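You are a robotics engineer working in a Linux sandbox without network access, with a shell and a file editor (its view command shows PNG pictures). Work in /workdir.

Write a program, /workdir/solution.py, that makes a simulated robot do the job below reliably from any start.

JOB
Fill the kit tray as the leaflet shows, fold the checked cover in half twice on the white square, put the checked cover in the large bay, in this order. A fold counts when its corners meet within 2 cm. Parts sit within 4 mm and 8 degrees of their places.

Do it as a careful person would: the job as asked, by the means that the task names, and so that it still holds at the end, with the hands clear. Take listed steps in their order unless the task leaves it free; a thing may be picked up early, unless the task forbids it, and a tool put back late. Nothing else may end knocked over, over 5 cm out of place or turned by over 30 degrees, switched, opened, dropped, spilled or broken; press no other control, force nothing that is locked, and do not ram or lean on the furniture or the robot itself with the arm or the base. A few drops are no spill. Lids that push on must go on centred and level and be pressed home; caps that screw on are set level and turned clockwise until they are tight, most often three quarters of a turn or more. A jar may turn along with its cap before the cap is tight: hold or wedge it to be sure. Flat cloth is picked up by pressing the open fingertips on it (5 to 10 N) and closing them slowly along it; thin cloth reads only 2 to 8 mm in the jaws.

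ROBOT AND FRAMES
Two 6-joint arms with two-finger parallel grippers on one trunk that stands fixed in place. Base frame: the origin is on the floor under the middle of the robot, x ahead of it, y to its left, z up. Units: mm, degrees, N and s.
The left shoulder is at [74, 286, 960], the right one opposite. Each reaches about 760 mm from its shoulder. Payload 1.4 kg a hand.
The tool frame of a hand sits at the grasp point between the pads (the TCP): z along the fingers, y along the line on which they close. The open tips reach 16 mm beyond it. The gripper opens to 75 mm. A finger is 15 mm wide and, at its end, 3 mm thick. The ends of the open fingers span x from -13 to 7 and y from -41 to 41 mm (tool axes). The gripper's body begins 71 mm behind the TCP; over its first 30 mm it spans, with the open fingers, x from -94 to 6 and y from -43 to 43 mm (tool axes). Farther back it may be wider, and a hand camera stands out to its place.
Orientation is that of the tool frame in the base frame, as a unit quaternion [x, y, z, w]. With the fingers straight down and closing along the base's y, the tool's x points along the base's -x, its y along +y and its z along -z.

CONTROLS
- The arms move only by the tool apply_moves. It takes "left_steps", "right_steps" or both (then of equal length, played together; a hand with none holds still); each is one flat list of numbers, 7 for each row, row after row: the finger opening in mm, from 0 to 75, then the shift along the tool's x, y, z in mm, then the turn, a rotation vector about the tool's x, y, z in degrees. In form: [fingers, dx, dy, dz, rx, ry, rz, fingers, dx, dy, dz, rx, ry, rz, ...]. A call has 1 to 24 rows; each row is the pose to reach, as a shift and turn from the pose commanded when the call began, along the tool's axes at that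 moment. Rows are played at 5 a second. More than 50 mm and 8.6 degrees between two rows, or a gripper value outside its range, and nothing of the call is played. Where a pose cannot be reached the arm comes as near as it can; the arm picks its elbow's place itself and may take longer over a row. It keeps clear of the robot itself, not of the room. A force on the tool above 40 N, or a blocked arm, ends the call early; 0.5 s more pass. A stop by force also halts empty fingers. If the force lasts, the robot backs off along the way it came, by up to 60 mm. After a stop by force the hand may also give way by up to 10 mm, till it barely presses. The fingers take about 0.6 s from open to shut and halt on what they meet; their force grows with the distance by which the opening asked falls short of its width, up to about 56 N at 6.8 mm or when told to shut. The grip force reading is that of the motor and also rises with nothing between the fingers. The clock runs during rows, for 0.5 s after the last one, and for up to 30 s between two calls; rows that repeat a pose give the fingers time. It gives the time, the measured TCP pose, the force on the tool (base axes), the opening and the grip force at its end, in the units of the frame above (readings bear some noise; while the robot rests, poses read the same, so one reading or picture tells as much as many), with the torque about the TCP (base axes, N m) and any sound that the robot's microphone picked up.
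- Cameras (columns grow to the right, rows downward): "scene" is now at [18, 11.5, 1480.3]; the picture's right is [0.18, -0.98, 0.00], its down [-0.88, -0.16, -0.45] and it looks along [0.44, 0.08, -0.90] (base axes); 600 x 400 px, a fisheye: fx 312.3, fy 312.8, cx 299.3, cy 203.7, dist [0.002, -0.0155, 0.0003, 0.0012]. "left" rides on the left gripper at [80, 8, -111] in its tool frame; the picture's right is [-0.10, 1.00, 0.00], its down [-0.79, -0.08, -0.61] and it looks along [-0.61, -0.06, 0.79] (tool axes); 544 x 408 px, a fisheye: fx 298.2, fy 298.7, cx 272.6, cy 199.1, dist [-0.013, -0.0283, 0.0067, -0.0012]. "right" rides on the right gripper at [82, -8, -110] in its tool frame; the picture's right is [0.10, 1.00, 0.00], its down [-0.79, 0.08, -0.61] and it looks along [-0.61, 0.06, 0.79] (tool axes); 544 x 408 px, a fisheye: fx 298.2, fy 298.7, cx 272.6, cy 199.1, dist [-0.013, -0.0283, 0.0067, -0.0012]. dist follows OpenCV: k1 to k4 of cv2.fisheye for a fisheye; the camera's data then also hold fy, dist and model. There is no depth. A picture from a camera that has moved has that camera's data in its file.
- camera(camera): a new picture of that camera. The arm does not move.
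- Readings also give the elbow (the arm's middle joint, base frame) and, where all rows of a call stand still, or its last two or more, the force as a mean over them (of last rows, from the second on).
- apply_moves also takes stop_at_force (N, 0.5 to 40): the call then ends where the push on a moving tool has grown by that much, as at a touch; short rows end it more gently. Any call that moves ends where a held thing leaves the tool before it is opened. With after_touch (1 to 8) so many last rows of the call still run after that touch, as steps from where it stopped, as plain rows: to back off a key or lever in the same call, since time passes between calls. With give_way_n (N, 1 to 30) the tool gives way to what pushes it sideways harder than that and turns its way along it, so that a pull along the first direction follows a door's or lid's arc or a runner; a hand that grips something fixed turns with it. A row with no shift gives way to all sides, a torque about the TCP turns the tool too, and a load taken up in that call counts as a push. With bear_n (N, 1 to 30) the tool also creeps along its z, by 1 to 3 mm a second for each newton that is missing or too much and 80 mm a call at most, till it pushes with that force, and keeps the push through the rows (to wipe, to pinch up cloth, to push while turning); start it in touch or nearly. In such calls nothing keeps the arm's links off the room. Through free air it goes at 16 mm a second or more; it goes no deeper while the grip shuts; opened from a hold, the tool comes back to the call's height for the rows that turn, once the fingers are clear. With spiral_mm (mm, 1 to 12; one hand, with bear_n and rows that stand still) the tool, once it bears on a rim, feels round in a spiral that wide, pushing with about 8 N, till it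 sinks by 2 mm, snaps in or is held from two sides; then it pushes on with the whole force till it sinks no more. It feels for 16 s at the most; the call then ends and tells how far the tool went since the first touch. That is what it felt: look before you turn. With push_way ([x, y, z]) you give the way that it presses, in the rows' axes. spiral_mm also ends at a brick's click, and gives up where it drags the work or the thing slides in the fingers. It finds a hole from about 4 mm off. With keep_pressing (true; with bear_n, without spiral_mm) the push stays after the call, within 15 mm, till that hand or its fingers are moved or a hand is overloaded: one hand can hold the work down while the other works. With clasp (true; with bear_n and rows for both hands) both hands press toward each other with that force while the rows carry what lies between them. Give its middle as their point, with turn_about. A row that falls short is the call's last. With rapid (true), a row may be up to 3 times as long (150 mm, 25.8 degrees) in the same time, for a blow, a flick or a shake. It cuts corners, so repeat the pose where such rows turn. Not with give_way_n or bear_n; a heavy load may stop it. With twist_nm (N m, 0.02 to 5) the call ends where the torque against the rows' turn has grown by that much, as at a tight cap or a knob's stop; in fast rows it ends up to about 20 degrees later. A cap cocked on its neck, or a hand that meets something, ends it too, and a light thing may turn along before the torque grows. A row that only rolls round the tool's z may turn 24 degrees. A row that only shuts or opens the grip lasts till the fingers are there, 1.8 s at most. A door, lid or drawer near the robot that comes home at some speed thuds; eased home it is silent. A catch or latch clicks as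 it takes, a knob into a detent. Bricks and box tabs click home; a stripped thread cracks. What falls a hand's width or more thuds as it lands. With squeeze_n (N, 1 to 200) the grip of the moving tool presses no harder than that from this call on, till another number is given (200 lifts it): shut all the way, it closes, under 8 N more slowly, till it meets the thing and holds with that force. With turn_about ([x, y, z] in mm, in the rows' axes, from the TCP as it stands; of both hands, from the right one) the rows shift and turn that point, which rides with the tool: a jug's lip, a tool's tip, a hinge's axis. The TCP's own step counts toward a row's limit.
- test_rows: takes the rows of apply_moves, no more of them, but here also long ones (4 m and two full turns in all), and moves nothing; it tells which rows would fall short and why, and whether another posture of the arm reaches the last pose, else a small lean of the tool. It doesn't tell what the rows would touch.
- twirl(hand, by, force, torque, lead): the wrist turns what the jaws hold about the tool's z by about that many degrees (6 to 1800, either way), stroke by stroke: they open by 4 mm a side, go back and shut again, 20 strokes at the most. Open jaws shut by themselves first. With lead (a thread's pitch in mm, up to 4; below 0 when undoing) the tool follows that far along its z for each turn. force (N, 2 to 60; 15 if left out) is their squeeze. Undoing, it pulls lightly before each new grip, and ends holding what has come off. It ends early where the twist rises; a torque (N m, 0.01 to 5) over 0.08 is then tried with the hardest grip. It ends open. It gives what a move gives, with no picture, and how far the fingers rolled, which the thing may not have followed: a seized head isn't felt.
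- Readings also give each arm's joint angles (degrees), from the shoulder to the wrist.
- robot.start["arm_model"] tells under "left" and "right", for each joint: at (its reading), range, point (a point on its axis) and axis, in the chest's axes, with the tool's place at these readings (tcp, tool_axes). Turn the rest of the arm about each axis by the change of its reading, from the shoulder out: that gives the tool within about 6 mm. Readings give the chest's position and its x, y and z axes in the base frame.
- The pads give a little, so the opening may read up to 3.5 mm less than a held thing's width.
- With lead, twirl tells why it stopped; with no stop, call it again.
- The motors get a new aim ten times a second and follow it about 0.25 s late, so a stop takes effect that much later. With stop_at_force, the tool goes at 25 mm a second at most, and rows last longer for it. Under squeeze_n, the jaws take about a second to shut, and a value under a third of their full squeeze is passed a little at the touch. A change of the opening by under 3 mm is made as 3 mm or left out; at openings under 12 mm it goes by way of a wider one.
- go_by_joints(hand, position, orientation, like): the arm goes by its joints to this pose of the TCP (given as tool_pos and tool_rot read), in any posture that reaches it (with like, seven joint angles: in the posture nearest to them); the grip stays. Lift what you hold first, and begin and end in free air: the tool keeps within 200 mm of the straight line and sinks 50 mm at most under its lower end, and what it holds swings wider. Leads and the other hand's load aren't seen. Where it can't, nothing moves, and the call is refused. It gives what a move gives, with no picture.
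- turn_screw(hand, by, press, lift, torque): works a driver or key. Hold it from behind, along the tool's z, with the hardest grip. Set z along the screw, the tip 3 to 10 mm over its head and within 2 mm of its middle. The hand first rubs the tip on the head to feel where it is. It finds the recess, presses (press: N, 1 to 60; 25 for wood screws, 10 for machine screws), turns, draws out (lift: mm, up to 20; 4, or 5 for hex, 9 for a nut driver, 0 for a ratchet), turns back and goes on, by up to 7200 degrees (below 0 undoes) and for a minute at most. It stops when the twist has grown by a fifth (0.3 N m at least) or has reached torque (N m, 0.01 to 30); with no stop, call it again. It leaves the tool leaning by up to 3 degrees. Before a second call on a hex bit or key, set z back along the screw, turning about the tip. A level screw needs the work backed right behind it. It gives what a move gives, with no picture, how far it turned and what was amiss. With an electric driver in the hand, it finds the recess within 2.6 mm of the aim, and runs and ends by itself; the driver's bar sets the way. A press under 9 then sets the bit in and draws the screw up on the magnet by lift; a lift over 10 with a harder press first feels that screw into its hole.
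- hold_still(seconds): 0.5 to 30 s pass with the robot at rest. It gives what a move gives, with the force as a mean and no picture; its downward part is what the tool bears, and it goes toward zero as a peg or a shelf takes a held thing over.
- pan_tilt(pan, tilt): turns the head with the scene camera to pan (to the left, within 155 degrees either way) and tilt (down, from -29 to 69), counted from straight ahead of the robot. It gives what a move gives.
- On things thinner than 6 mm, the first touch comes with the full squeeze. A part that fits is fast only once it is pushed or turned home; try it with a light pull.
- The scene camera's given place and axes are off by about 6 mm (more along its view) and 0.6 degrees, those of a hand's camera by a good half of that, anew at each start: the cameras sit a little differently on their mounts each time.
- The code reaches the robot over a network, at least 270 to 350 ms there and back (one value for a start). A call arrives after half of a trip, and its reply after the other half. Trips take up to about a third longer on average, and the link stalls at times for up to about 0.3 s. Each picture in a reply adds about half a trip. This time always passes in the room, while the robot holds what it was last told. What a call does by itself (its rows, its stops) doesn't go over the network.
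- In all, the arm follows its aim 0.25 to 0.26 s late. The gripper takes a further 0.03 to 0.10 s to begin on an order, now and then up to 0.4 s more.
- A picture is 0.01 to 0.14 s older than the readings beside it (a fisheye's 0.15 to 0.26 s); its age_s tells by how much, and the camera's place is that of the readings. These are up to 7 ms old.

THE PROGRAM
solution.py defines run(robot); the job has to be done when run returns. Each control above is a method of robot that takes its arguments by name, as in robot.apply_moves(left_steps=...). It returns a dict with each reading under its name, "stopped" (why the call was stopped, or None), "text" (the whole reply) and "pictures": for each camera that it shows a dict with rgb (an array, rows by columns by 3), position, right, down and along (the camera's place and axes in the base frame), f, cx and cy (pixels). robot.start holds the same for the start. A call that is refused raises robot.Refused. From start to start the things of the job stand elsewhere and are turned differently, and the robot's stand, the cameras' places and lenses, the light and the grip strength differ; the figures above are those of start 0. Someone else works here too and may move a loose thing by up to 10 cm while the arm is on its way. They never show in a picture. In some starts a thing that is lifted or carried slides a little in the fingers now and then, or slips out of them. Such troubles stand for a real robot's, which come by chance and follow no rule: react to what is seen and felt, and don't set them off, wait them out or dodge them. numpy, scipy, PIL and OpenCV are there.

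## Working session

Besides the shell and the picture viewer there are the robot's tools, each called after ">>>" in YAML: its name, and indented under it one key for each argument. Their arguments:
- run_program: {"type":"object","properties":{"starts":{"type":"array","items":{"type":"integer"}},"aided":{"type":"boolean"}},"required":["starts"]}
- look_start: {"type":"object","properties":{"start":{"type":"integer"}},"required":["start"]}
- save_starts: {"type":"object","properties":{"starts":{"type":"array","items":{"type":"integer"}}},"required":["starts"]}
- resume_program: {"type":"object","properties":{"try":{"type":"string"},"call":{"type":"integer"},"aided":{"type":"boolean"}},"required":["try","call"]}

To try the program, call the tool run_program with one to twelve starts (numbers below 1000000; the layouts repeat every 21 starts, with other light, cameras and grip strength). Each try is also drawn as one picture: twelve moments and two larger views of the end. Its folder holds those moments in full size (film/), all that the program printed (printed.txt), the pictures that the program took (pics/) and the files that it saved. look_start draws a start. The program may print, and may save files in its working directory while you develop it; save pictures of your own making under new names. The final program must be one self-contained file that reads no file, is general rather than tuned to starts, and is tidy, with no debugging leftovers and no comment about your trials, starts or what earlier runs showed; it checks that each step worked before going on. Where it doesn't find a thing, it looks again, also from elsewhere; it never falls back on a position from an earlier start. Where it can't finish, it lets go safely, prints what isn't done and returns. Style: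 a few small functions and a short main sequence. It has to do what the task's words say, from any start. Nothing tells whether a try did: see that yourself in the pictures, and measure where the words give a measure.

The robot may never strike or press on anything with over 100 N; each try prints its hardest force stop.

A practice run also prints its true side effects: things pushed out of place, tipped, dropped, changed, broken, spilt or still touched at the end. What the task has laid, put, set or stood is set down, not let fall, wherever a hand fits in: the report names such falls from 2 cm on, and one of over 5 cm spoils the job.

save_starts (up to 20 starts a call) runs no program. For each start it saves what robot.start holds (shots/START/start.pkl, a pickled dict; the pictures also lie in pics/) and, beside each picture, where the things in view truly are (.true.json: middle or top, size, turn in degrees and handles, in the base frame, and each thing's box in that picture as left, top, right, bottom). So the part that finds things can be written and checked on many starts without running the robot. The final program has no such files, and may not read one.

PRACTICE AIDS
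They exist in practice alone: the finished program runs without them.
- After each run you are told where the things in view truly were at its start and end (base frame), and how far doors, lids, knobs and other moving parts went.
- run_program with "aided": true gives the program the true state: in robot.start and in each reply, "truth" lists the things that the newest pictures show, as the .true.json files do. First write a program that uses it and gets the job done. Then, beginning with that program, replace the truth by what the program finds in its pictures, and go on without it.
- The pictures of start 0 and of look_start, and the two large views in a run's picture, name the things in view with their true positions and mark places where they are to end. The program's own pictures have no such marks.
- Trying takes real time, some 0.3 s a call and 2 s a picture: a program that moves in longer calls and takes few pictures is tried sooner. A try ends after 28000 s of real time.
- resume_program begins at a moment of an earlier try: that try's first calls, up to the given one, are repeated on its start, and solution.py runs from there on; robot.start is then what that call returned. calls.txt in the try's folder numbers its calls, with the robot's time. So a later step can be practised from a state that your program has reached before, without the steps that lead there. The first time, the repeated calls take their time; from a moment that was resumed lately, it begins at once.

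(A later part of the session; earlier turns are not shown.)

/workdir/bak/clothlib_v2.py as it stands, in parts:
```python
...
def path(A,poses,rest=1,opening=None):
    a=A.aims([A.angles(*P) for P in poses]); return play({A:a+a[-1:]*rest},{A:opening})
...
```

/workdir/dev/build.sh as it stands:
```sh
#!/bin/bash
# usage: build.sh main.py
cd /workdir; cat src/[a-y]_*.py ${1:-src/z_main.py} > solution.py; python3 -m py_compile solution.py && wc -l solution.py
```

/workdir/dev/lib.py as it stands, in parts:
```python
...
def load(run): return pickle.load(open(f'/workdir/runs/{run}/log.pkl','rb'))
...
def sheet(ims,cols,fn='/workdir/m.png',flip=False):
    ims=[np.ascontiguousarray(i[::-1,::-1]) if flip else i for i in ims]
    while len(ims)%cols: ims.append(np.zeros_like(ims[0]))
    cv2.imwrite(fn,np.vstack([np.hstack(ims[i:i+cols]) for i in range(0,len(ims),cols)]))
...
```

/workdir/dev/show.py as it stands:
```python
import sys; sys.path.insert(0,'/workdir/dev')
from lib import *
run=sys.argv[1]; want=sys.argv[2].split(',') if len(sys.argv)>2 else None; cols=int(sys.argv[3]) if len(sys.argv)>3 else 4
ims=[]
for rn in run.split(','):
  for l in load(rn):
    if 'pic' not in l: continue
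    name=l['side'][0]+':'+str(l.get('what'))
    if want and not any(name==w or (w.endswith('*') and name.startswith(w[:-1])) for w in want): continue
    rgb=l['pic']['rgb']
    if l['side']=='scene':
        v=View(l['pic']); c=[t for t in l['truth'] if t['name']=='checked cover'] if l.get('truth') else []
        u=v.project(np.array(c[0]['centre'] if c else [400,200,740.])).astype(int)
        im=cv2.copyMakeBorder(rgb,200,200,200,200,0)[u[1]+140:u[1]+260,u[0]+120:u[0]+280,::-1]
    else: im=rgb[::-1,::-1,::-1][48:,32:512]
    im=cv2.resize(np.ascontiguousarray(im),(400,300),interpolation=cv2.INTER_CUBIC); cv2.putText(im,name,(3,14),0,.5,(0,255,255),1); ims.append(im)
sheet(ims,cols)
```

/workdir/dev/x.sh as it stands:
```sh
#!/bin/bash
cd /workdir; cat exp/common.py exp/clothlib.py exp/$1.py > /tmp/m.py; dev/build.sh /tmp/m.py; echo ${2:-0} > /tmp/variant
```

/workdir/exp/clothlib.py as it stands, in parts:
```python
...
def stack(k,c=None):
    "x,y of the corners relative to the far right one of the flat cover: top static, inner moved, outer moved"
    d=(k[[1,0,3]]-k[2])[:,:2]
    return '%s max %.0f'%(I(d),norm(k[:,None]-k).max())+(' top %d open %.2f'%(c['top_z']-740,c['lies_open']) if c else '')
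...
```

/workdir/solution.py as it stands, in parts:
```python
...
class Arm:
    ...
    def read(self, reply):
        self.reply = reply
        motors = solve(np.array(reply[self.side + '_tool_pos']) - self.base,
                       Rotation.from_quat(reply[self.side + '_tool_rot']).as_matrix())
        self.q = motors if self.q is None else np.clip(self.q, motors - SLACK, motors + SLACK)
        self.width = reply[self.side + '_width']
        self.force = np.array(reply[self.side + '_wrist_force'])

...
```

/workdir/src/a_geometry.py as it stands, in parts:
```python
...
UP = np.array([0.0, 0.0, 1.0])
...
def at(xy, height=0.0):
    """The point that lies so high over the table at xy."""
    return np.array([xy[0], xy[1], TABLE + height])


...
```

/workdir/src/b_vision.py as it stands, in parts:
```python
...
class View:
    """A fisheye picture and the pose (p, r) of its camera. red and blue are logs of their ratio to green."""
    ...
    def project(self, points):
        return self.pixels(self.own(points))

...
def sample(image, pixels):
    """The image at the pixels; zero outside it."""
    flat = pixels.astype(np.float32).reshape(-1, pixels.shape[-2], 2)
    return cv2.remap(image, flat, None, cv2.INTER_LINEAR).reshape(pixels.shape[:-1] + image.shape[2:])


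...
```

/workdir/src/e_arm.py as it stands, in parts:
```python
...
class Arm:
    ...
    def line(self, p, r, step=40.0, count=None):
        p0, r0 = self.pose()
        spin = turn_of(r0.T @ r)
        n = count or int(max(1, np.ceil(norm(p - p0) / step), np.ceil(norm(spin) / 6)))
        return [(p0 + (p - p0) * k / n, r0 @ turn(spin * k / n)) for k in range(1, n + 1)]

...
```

>>> resume_program:
  try: "073_start9"
  call: 107
  aided: true

```text
start 9: the program crashed; ended at 259 s after 0 calls; force stops 0; side effects: none; picture: runs/076_start9/film.png
truly, at the start (base frame, mm): thread spool middle [698.0, -395.0, 768.0], turned 22.0 degrees; thread spool middle [553.0, -143.0, 768.0], turned -168.0 degrees; braid reel middle [395.0, -449.0, 760.0], turned -39.0 degrees; needle tube middle [520.0, -239.0, 769.0], turned -92.0 degrees; button tin middle [634.0, 46.0, 760.0], turned 123.0 degrees; pincushion middle [612.0, -322.0, 763.0], turned -173.0 degrees; checked cover middle [429.0, 167.0, 741.0], its own corners [[261.0, 311.0, 741.0], [285.0, 10.0, 742.0], [588.0, 28.0, 741.0], [564.0, 330.0, 741.0]], 100% lying open; white square top [435.0, 140.0, 740.0], turned -90.0 degrees; large bay top [375.0, -290.0, 745.0], turned -90.0 degrees; kit tray middle [375.0, -225.0, 758.0], turned -90.0 degrees
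truly, at the end (base frame, mm): thread spool middle [698.0, -395.0, 768.0], turned 22.0 degrees; thread spool middle [553.0, -143.0, 768.0], turned -168.0 degrees; braid reel middle [395.0, -449.0, 760.0], turned -39.0 degrees; needle tube middle [520.0, -239.0, 769.0], turned -92.0 degrees; button tin middle [634.0, 46.0, 760.0], turned 123.0 degrees; pincushion middle [612.0, -322.0, 763.0], turned -173.0 degrees; checked cover middle [357.0, 164.0, 745.0], its own corners [[425.0, 97.0, 746.0], [430.0, 99.0, 741.0], [434.0, 96.0, 742.0], [432.0, 94.0, 743.0]], 27% lying open; white square top [435.0, 140.0, 740.0], turned -90.0 degrees; large bay top [375.0, -290.0, 745.0], turned -90.0 degrees; fabric roll middle [380.0, 905.0, 775.0], turned -90.0 degrees; fabric roll middle [455.0, 905.0, 775.0], turned -90.0 degrees; fabric roll middle [380.0, 980.0, 775.0], turned -90.0 degrees
Traceback (most recent call last):
  File "solution.py", line 1183
    if tag in('shut2','pulled','over','shut3','hang3','laid3') and c: print(' ',tag,A.width,'corners-tip',I((k-tip)[[0,3] if tag in('g3','tent3') and c: print(' ',tag,stack(k),end='')
                                                                                                                                                       ^
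SyntaxError: invalid syntax
```

>>> resume_program:
  try: "074_start1"
  call: 107
  aided: true

```text
start 1: the program crashed; ended at 268 s after 0 calls; force stops 0; side effects: none; picture: runs/077_start1/film.png
truly, at the start (base frame, mm): thread spool middle [525.0, -154.0, 768.0], turned -146.0 degrees; thread spool middle [674.0, -300.0, 768.0], turned -95.0 degrees; braid reel middle [589.0, -328.0, 760.0], turned -99.0 degrees; needle tube middle [514.0, -433.0, 769.0], turned -73.0 degrees; button tin middle [587.0, -66.0, 760.0], turned 68.0 degrees; pincushion middle [568.0, -243.0, 763.0], turned 92.0 degrees; checked cover middle [466.0, 197.0, 741.0], its own corners [[303.0, 347.0, 741.0], [316.0, 45.0, 742.0], [620.0, 53.0, 741.0], [606.0, 355.0, 741.0]], 100% lying open; white square top [435.0, 190.0, 740.0], turned -90.0 degrees; large bay top [375.0, -240.0, 745.0], turned -90.0 degrees; kit tray middle [375.0, -175.0, 758.0], turned -90.0 degrees
truly, at the end (base frame, mm): thread spool middle [525.0, -154.0, 768.0], turned -146.0 degrees; thread spool middle [674.0, -300.0, 768.0], turned -95.0 degrees; braid reel middle [589.0, -328.0, 760.0], turned -99.0 degrees; needle tube middle [514.0, -433.0, 769.0], turned -73.0 degrees; button tin middle [587.0, -66.0, 760.0], turned 68.0 degrees; pincushion middle [568.0, -243.0, 763.0], turned 92.0 degrees; checked cover middle [352.0, 213.0, 746.0], its own corners [[428.0, 149.0, 746.0], [428.0, 146.0, 741.0], [430.0, 143.0, 742.0], [428.0, 148.0, 744.0]], 28% lying open; white square top [435.0, 190.0, 740.0], turned -90.0 degrees; large bay top [375.0, -240.0, 745.0], turned -90.0 degrees; fabric roll middle [380.0, 955.0, 775.0], turned -90.0 degrees
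Traceback (most recent call last):
  File "solution.py", line 1183
    if tag in('shut2','pulled','over','shut3','hang3','laid3') and c: print(' ',tag,A.width,'corners-tip',I((k-tip)[[0,3] if tag in('g3','tent3') and c: print(' ',tag,stack(k),end='')
                                                                                                                                                       ^
SyntaxError: invalid syntax
```

>>> resume_program:
  try: "075_start2"
  call: 106
  aided: true

```text
start 2: the program crashed; ended at 261 s after 0 calls; force stops 0; side effects: none; picture: runs/078_start2/film.png
truly, at the start (base frame, mm): thread spool middle [500.0, -15.0, 768.0], turned 65.0 degrees; thread spool middle [560.0, -70.0, 768.0], turned -77.0 degrees; braid reel middle [584.0, 31.0, 760.0], turned 19.0 degrees; needle tube middle [577.0, 160.0, 769.0], turned 54.0 degrees; button tin middle [470.0, 76.0, 760.0], turned 22.0 degrees; pincushion middle [583.0, -137.0, 763.0], turned 15.0 degrees; checked cover middle [362.0, 318.0, 741.0], its own corners [[232.0, 498.0, 741.0], [184.0, 200.0, 742.0], [483.0, 145.0, 741.0], [531.0, 444.0, 741.0]], 100% lying open; white square top [385.0, 290.0, 740.0], turned -90.0 degrees; large bay top [325.0, -140.0, 745.0], turned -90.0 degrees; leaflet middle [738.0, 162.0, 873.0], turned -89.0 degrees; kit tray middle [325.0, -75.0, 758.0], turned -90.0 degrees
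truly, at the end (base frame, mm): thread spool middle [500.0, -15.0, 768.0], turned 65.0 degrees; thread spool middle [560.0, -70.0, 768.0], turned -77.0 degrees; braid reel middle [584.0, 31.0, 760.0], turned 19.0 degrees; needle tube middle [577.0, 160.0, 769.0], turned 54.0 degrees; button tin middle [470.0, 76.0, 760.0], turned 22.0 degrees; pincushion middle [583.0, -137.0, 763.0], turned 15.0 degrees; checked cover middle [355.0, 312.0, 745.0], its own corners [[429.0, 242.0, 746.0], [425.0, 245.0, 741.0], [429.0, 243.0, 742.0], [429.0, 243.0, 744.0]], 27% lying open; white square top [385.0, 290.0, 740.0], turned -90.0 degrees; large bay top [325.0, -140.0, 745.0], turned -90.0 degrees
Traceback (most recent call last):
  File "solution.py", line 1183
    if tag in('shut2','pulled','over','shut3','hang3','laid3') and c: print(' ',tag,A.width,'corners-tip',I((k-tip)[[0,3] if tag in('g3','tent3') and c: print(' ',tag,stack(k),end='')
                                                                                                                                                       ^
SyntaxError: invalid syntax
```

```bash
cd /workdir; python3 dev/show.py 076_start9,077_start1,078_start2 'r:mouth,r:in,r:laid3,s:3done' 4
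```

```text
Traceback (most recent call last):
  File "/workdir/dev/show.py", line 6, in <module>
    for l in load(rn):
             ~~~~^^^^
  File "/workdir/dev/lib.py", line 4, in load
    def load(run): return pickle.load(open(f'/workdir/runs/{run}/log.pkl','rb'))
                                      ~~~~^^^^^^^^^^^^^^^^^^^^^^^^^^^^^^^^^^^^^
FileNotFoundError: [Errno 2] No such file or directory: '/workdir/runs/076_start9/log.pkl'
```

View /workdir/m.png

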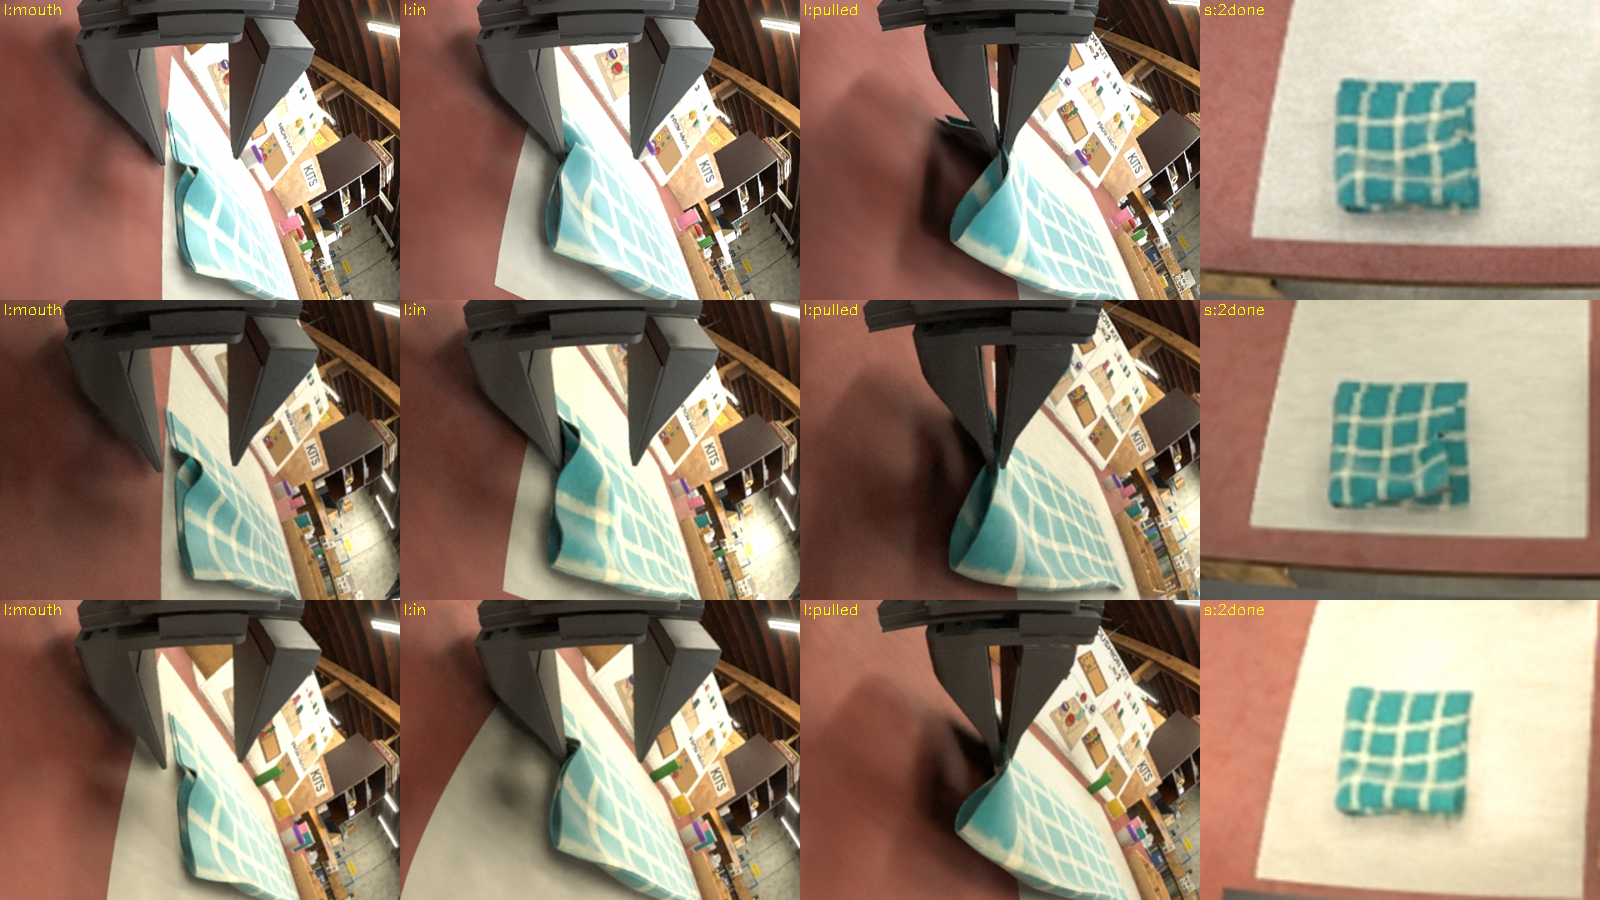

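```bash
cd /workdir; python3 - <<'E'
s=open('/workdir/exp/clothlib.py').read()
s=s.replace("[[0,3] if tag in('g3','tent3') and c: print(' ',tag,stack(k),end='')\n    if tag in('shut2',","[[0,3] if tag in('shut2',")
open('/workdir/exp/clothlib.py','w').write(s)
E
dev/x.sh k5; python3 -m pyflakes solution.py 2>&1 | head
```

```text
1200 solution.py
python3.13: No module named pyflakes
```

>>> resume_program:
  try: "073_start9"
  call: 107
  aided: true

```text
start 9: the program ran to its end; ended at 332 s after 34 calls; force stops 0; side effects: none; picture: runs/079_start9/film.png
truly, at the start (base frame, mm): thread spool middle [698.0, -395.0, 768.0], turned 22.0 degrees; thread spool middle [553.0, -143.0, 768.0], turned -168.0 degrees; braid reel middle [395.0, -449.0, 760.0], turned -39.0 degrees; needle tube middle [520.0, -239.0, 769.0], turned -92.0 degrees; button tin middle [634.0, 46.0, 760.0], turned 123.0 degrees; pincushion middle [612.0, -322.0, 763.0], turned -173.0 degrees; checked cover middle [429.0, 167.0, 741.0], its own corners [[261.0, 311.0, 741.0], [285.0, 10.0, 742.0], [588.0, 28.0, 741.0], [564.0, 330.0, 741.0]], 100% lying open; white square top [435.0, 140.0, 740.0], turned -90.0 degrees; large bay top [375.0, -290.0, 745.0], turned -90.0 degrees; kit tray middle [375.0, -225.0, 758.0], turned -90.0 degrees
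truly, at the end (base frame, mm): thread spool middle [698.0, -395.0, 768.0], turned 22.0 degrees; thread spool middle [553.0, -143.0, 768.0], turned -168.0 degrees; braid reel middle [395.0, -449.0, 760.0], turned -39.0 degrees; needle tube middle [520.0, -239.0, 769.0], turned -92.0 degrees; button tin middle [634.0, 46.0, 760.0], turned 123.0 degrees; pincushion middle [612.0, -322.0, 763.0], turned -173.0 degrees; checked cover middle [376.0, -295.0, 754.0], its own corners [[456.0, -354.0, 748.0], [441.0, -356.0, 746.0], [444.0, -362.0, 747.0], [453.0, -358.0, 747.0]], 25% lying open; white square top [435.0, 140.0, 740.0], turned -90.0 degrees; large bay top [375.0, -290.0, 745.0], turned -90.0 degrees; fabric roll middle [380.0, 905.0, 775.0], turned -90.0 degrees; fabric roll middle [455.0, 905.0, 775.0], turned -90.0 degrees; fabric roll middle [380.0, 980.0, 775.0], turned -90.0 degrees
{}
  g3 [[-3, 3], [-7, 2], [0, -2]] max 8  tent3 [[-4, 3], [-7, 1], [0, -2]] max 8 in [8, -1, 5]  shut3 4.0 corners-tip [[69, -18, -9], [69, -23, -11], [57, -18, -9], [59, -21, -8]] tilt 4  hang3 4.0 corners-tip [[66, -17, 15], [58, -33, 12], [46, -31, 5], [49, -30, 13]]  laid3 4.0 corners-tip [[73, -12, 0], [73, -17, -1], [60, -13, -2], [62, -18, 3]] tilt 0
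=> True [[-3, 6], [12, 8], [9, 4]] max 15 top 33 open 0.25 in bay [1, -5, 9]
```

>>> resume_program:
  try: "074_start1"
  call: 107
  aided: true

```text
start 1: the program ran to its end; ended at 350 s after 36 calls; force stops 1, the hardest at 40 N; side effects: none; picture: runs/080_start1/film.png
truly, at the start (base frame, mm): thread spool middle [525.0, -154.0, 768.0], turned -146.0 degrees; thread spool middle [674.0, -300.0, 768.0], turned -95.0 degrees; braid reel middle [589.0, -328.0, 760.0], turned -99.0 degrees; needle tube middle [514.0, -433.0, 769.0], turned -73.0 degrees; button tin middle [587.0, -66.0, 760.0], turned 68.0 degrees; pincushion middle [568.0, -243.0, 763.0], turned 92.0 degrees; checked cover middle [466.0, 197.0, 741.0], its own corners [[303.0, 347.0, 741.0], [316.0, 45.0, 742.0], [620.0, 53.0, 741.0], [606.0, 355.0, 741.0]], 100% lying open; white square top [435.0, 190.0, 740.0], turned -90.0 degrees; large bay top [375.0, -240.0, 745.0], turned -90.0 degrees; kit tray middle [375.0, -175.0, 758.0], turned -90.0 degrees
truly, at the end (base frame, mm): thread spool middle [525.0, -154.0, 768.0], turned -146.0 degrees; thread spool middle [674.0, -300.0, 768.0], turned -95.0 degrees; braid reel middle [589.0, -328.0, 760.0], turned -99.0 degrees; needle tube middle [514.0, -433.0, 769.0], turned -73.0 degrees; button tin middle [587.0, -66.0, 760.0], turned 68.0 degrees; pincushion middle [568.0, -243.0, 763.0], turned 92.0 degrees; checked cover middle [369.0, -241.0, 751.0], its own corners [[453.0, -297.0, 750.0], [443.0, -304.0, 746.0], [449.0, -308.0, 747.0], [449.0, -300.0, 749.0]], 27% lying open; white square top [435.0, 190.0, 740.0], turned -90.0 degrees; large bay top [375.0, -240.0, 745.0], turned -90.0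 degrees; fabric roll middle [380.0, 955.0, 775.0], turned -90.0 degrees
{}
  g3 [[-1, 4], [-2, 6], [-2, 5]] max 8  tent3 [[-3, 4], [-1, 7], [-3, 5]] max 8## 20 stow>slide_under>trace>follow>play stopped in row 9 (right hand): the force on the tool passed its limit at 40 N (the reading []
 in [10, -21, 7]  shut3 4.1 corners-tip [[66, -13, -6], [62, -15, -5], [57, -18, -9], [63, -21, -5]] tilt 12  hang3 4.1 corners-tip [[64, -17, 16], [58, -23, 13], [13, -43, -13], [32, -47, 4]]  laid3 4.1 corners-tip [[72, -6, -5], [68, -9, -6], [61, -13, -11], [68, -16, -4]] tilt 0
=> True [[-6, 4], [4, 11], [0, 8]] max 13 top 40 open 0.27 in bay [-6, -1, 6]
```

>>> resume_program:
  try: "075_start2"
  call: 106
  aided: true

```text
start 2: the program ran to its end; ended at 339 s after 36 calls; force stops 0; side effects: none; picture: runs/081_start2/film.png
truly, at the start (base frame, mm): thread spool middle [500.0, -15.0, 768.0], turned 65.0 degrees; thread spool middle [560.0, -70.0, 768.0], turned -77.0 degrees; braid reel middle [584.0, 31.0, 760.0], turned 19.0 degrees; needle tube middle [577.0, 160.0, 769.0], turned 54.0 degrees; button tin middle [470.0, 76.0, 760.0], turned 22.0 degrees; pincushion middle [583.0, -137.0, 763.0], turned 15.0 degrees; checked cover middle [362.0, 318.0, 741.0], its own corners [[232.0, 498.0, 741.0], [184.0, 200.0, 742.0], [483.0, 145.0, 741.0], [531.0, 444.0, 741.0]], 100% lying open; white square top [385.0, 290.0, 740.0], turned -90.0 degrees; large bay top [325.0, -140.0, 745.0], turned -90.0 degrees; leaflet middle [738.0, 162.0, 873.0], turned -89.0 degrees; kit tray middle [325.0, -75.0, 758.0], turned -90.0 degrees
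truly, at the end (base frame, mm): thread spool middle [500.0, -15.0, 768.0], turned 65.0 degrees; thread spool middle [560.0, -70.0, 768.0], turned -77.0 degrees; braid reel middle [584.0, 31.0, 760.0], turned 19.0 degrees; needle tube middle [577.0, 160.0, 769.0], turned 54.0 degrees; button tin middle [470.0, 76.0, 760.0], turned 22.0 degrees; pincushion middle [583.0, -137.0, 763.0], turned 15.0 degrees; checked cover middle [325.0, -121.0, 755.0], its own corners [[405.0, -186.0, 746.0], [423.0, -71.0, 771.0], [399.0, -198.0, 746.0], [402.0, -189.0, 746.0]], 31% lying open; white square top [385.0, 290.0, 740.0], turned -90.0 degrees; large bay top [325.0, -140.0, 745.0], turned -90.0 degrees
{}
  g3 [[-5, 2], [-4, 1], [-3, 1]] max 13  tent3 [[-4, 2], [-2, -2], [-2, 0]] max 7 in [4, 2, 3]  shut3 2.9 corners-tip [[72, -11, -9], [70, -10, -10], [68, -7, -13], [71, -9, -12]] tilt 0  hang3 2.9 corners-tip [[67, -23, 16], [63, -30, 4], [29, -92, -185], [55, -40, -6]]  laid3 2.6 corners-tip [[71, 2, -8], [66, 0, -10], [90, 120, 11], [58, -11, -15]] tilt 0
=> True [[24, 127], [6, 12], [3, 9]] max 132 top 45 open 0.31 in bay [0, 19, 10]
```

```bash
cd /workdir; python3 dev/show.py 079_start9,080_start1,081_start2 'r:mouth,r:in,r:laid3,s:3done' 4
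```

```text
(no output)
```

View /workdir/m.png

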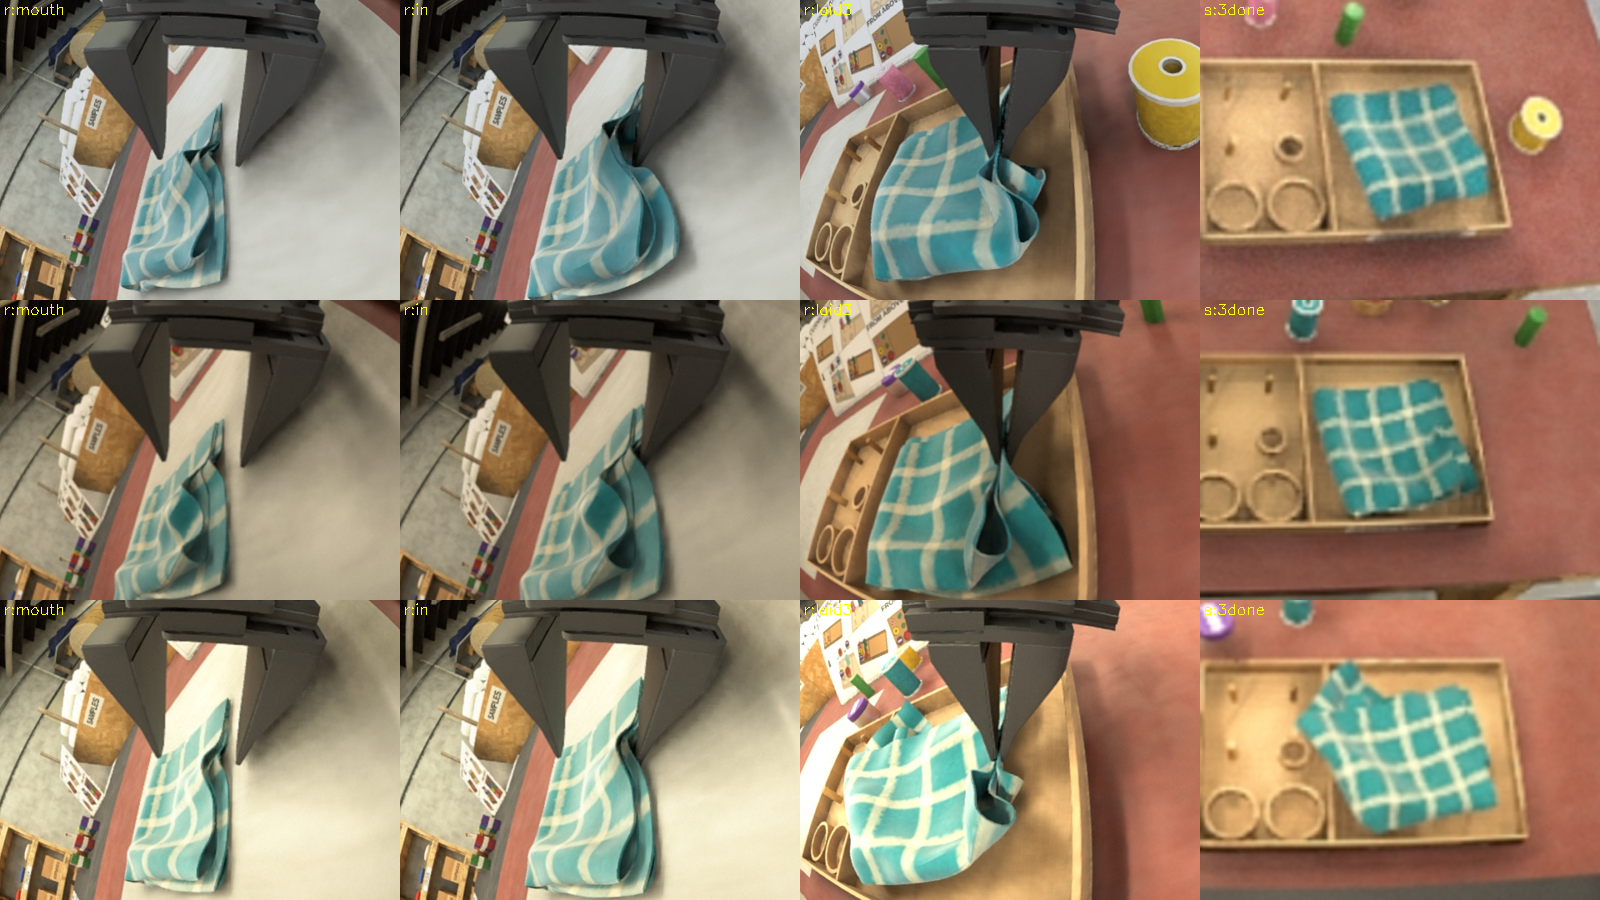

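```bash
cd /workdir; cat > dev/mouth2.py <<'E'
import sys; sys.path.insert(0,'/workdir/dev')
from lib import *
ims=[]
for run in sys.argv[1].split(','):
    for l in load(run):
        if l.get('what')=='mouth':
            v=View(l['pic']); v.p,v.r=l['campose']; p,r=l['pose']; tip=p+15.5*r[:,2]-np.sign(r[2,1])*r[:,1]*l['width']/2
            way=np.array([0,-1. if l['side']=='left' else 1.,0]); m=at(tip)+22*way
            g=m+np.arange(60,-60,-.25)[None,:,None]*np.cross(UP,way)+np.arange(32,-14,-.25)[:,None,None]*UP
            im=sample(v.rgb,v.project(g))[...,::-1].astype(np.uint8).copy()
            cv2.line(im,(210,128),(270,128),(0,0,255),1); cv2.putText(im,run,(3,14),0,.5,(0,0,255),1); ims.append(im)
sheet(ims,3)
E
python3 dev/mouth2.py 073_start9,074_start1,075_start2,079_start9,080_start1,081_start2; grep -h -A1 "passed its limit" runs/080_start1/*.txt | cut -c1-300 | head -3
```

```text
  g3 [[-1, 4], [-2, 6], [-2, 5]] max 8  tent3 [[-3, 4], [-1, 7], [-3, 5]] max 8## 20 stow>slide_under>trace>follow>play stopped in row 9 (right hand): the force on the tool passed its limit at 40 N (the reading []
 in [10, -21, 7]  shut3 4.1 corners-tip [[66, -13, -6], [62, -15, -5], [57, -18, -9], [63, -21, -5]] tilt 12  hang3 4.1 corners-tip [[64, -17, 16], [58, -23, 13], [13, -43, -13], [32, -47, 4]]  laid3 4.1 corners-tip [[72, -6, -5], [68, -9, -6], [61, -13, -11], [68, -16, -4]] tilt 0
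```

View /workdir/m.png

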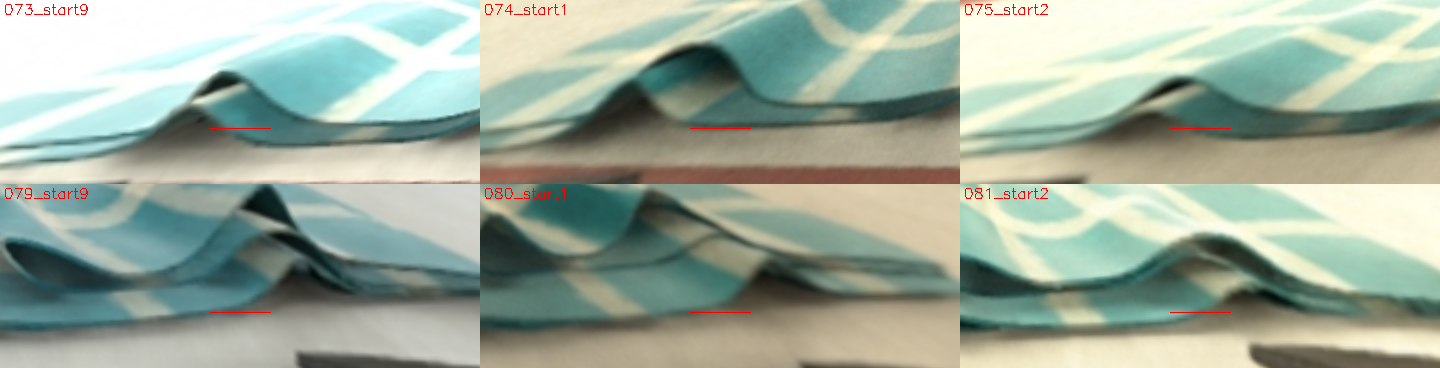

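```bash
cd /workdir && ls && wc -l src/*.py exp/*.py && cat dev/build.sh dev/x.sh
```

```text
__pycache__
bak
dev
exp
m.png
m2.png
pics
runs
shots
solution.py
src
start0
tools_show.py
  107 src/a_geometry.py
  300 src/b_vision.py
   53 src/c_cover.py
   59 src/d_bench.py
  223 src/e_arm.py
   63 src/f_calibrate.py
  306 src/h_cloth.py
   62 exp/cloth1.py
   38 exp/cloth2.py
   17 exp/cloth3.py
   16 exp/cloth4.py
   15 exp/cloth5.py
   34 exp/clothlib.py
   19 exp/collect.py
   46 exp/common.py
    8 exp/g1.py
   22 exp/g2.py
   17 exp/g3.py
   12 exp/g4.py
   19 exp/g5.py
    7 exp/g6.py
   21 exp/g7.py
   33 exp/g8.py
   31 exp/g9.py
   44 exp/h1.py
   37 exp/h1lib.py
   71 exp/h2.py
   13 exp/k1.py
   28 exp/k2.py
    9 exp/k3.py
    9 exp/k4.py
    9 exp/k5.py
   14 exp/probe.py
 1762 total
#!/bin/bash
# usage: build.sh main.py
cd /workdir; cat src/[a-y]_*.py ${1:-src/z_main.py} > solution.py; python3 -m py_compile solution.py && wc -l solution.py
#!/bin/bash
cd /workdir; cat exp/common.py exp/clothlib.py exp/$1.py > /tmp/m.py; dev/build.sh /tmp/m.py; echo ${2:-0} > /tmp/variant
```

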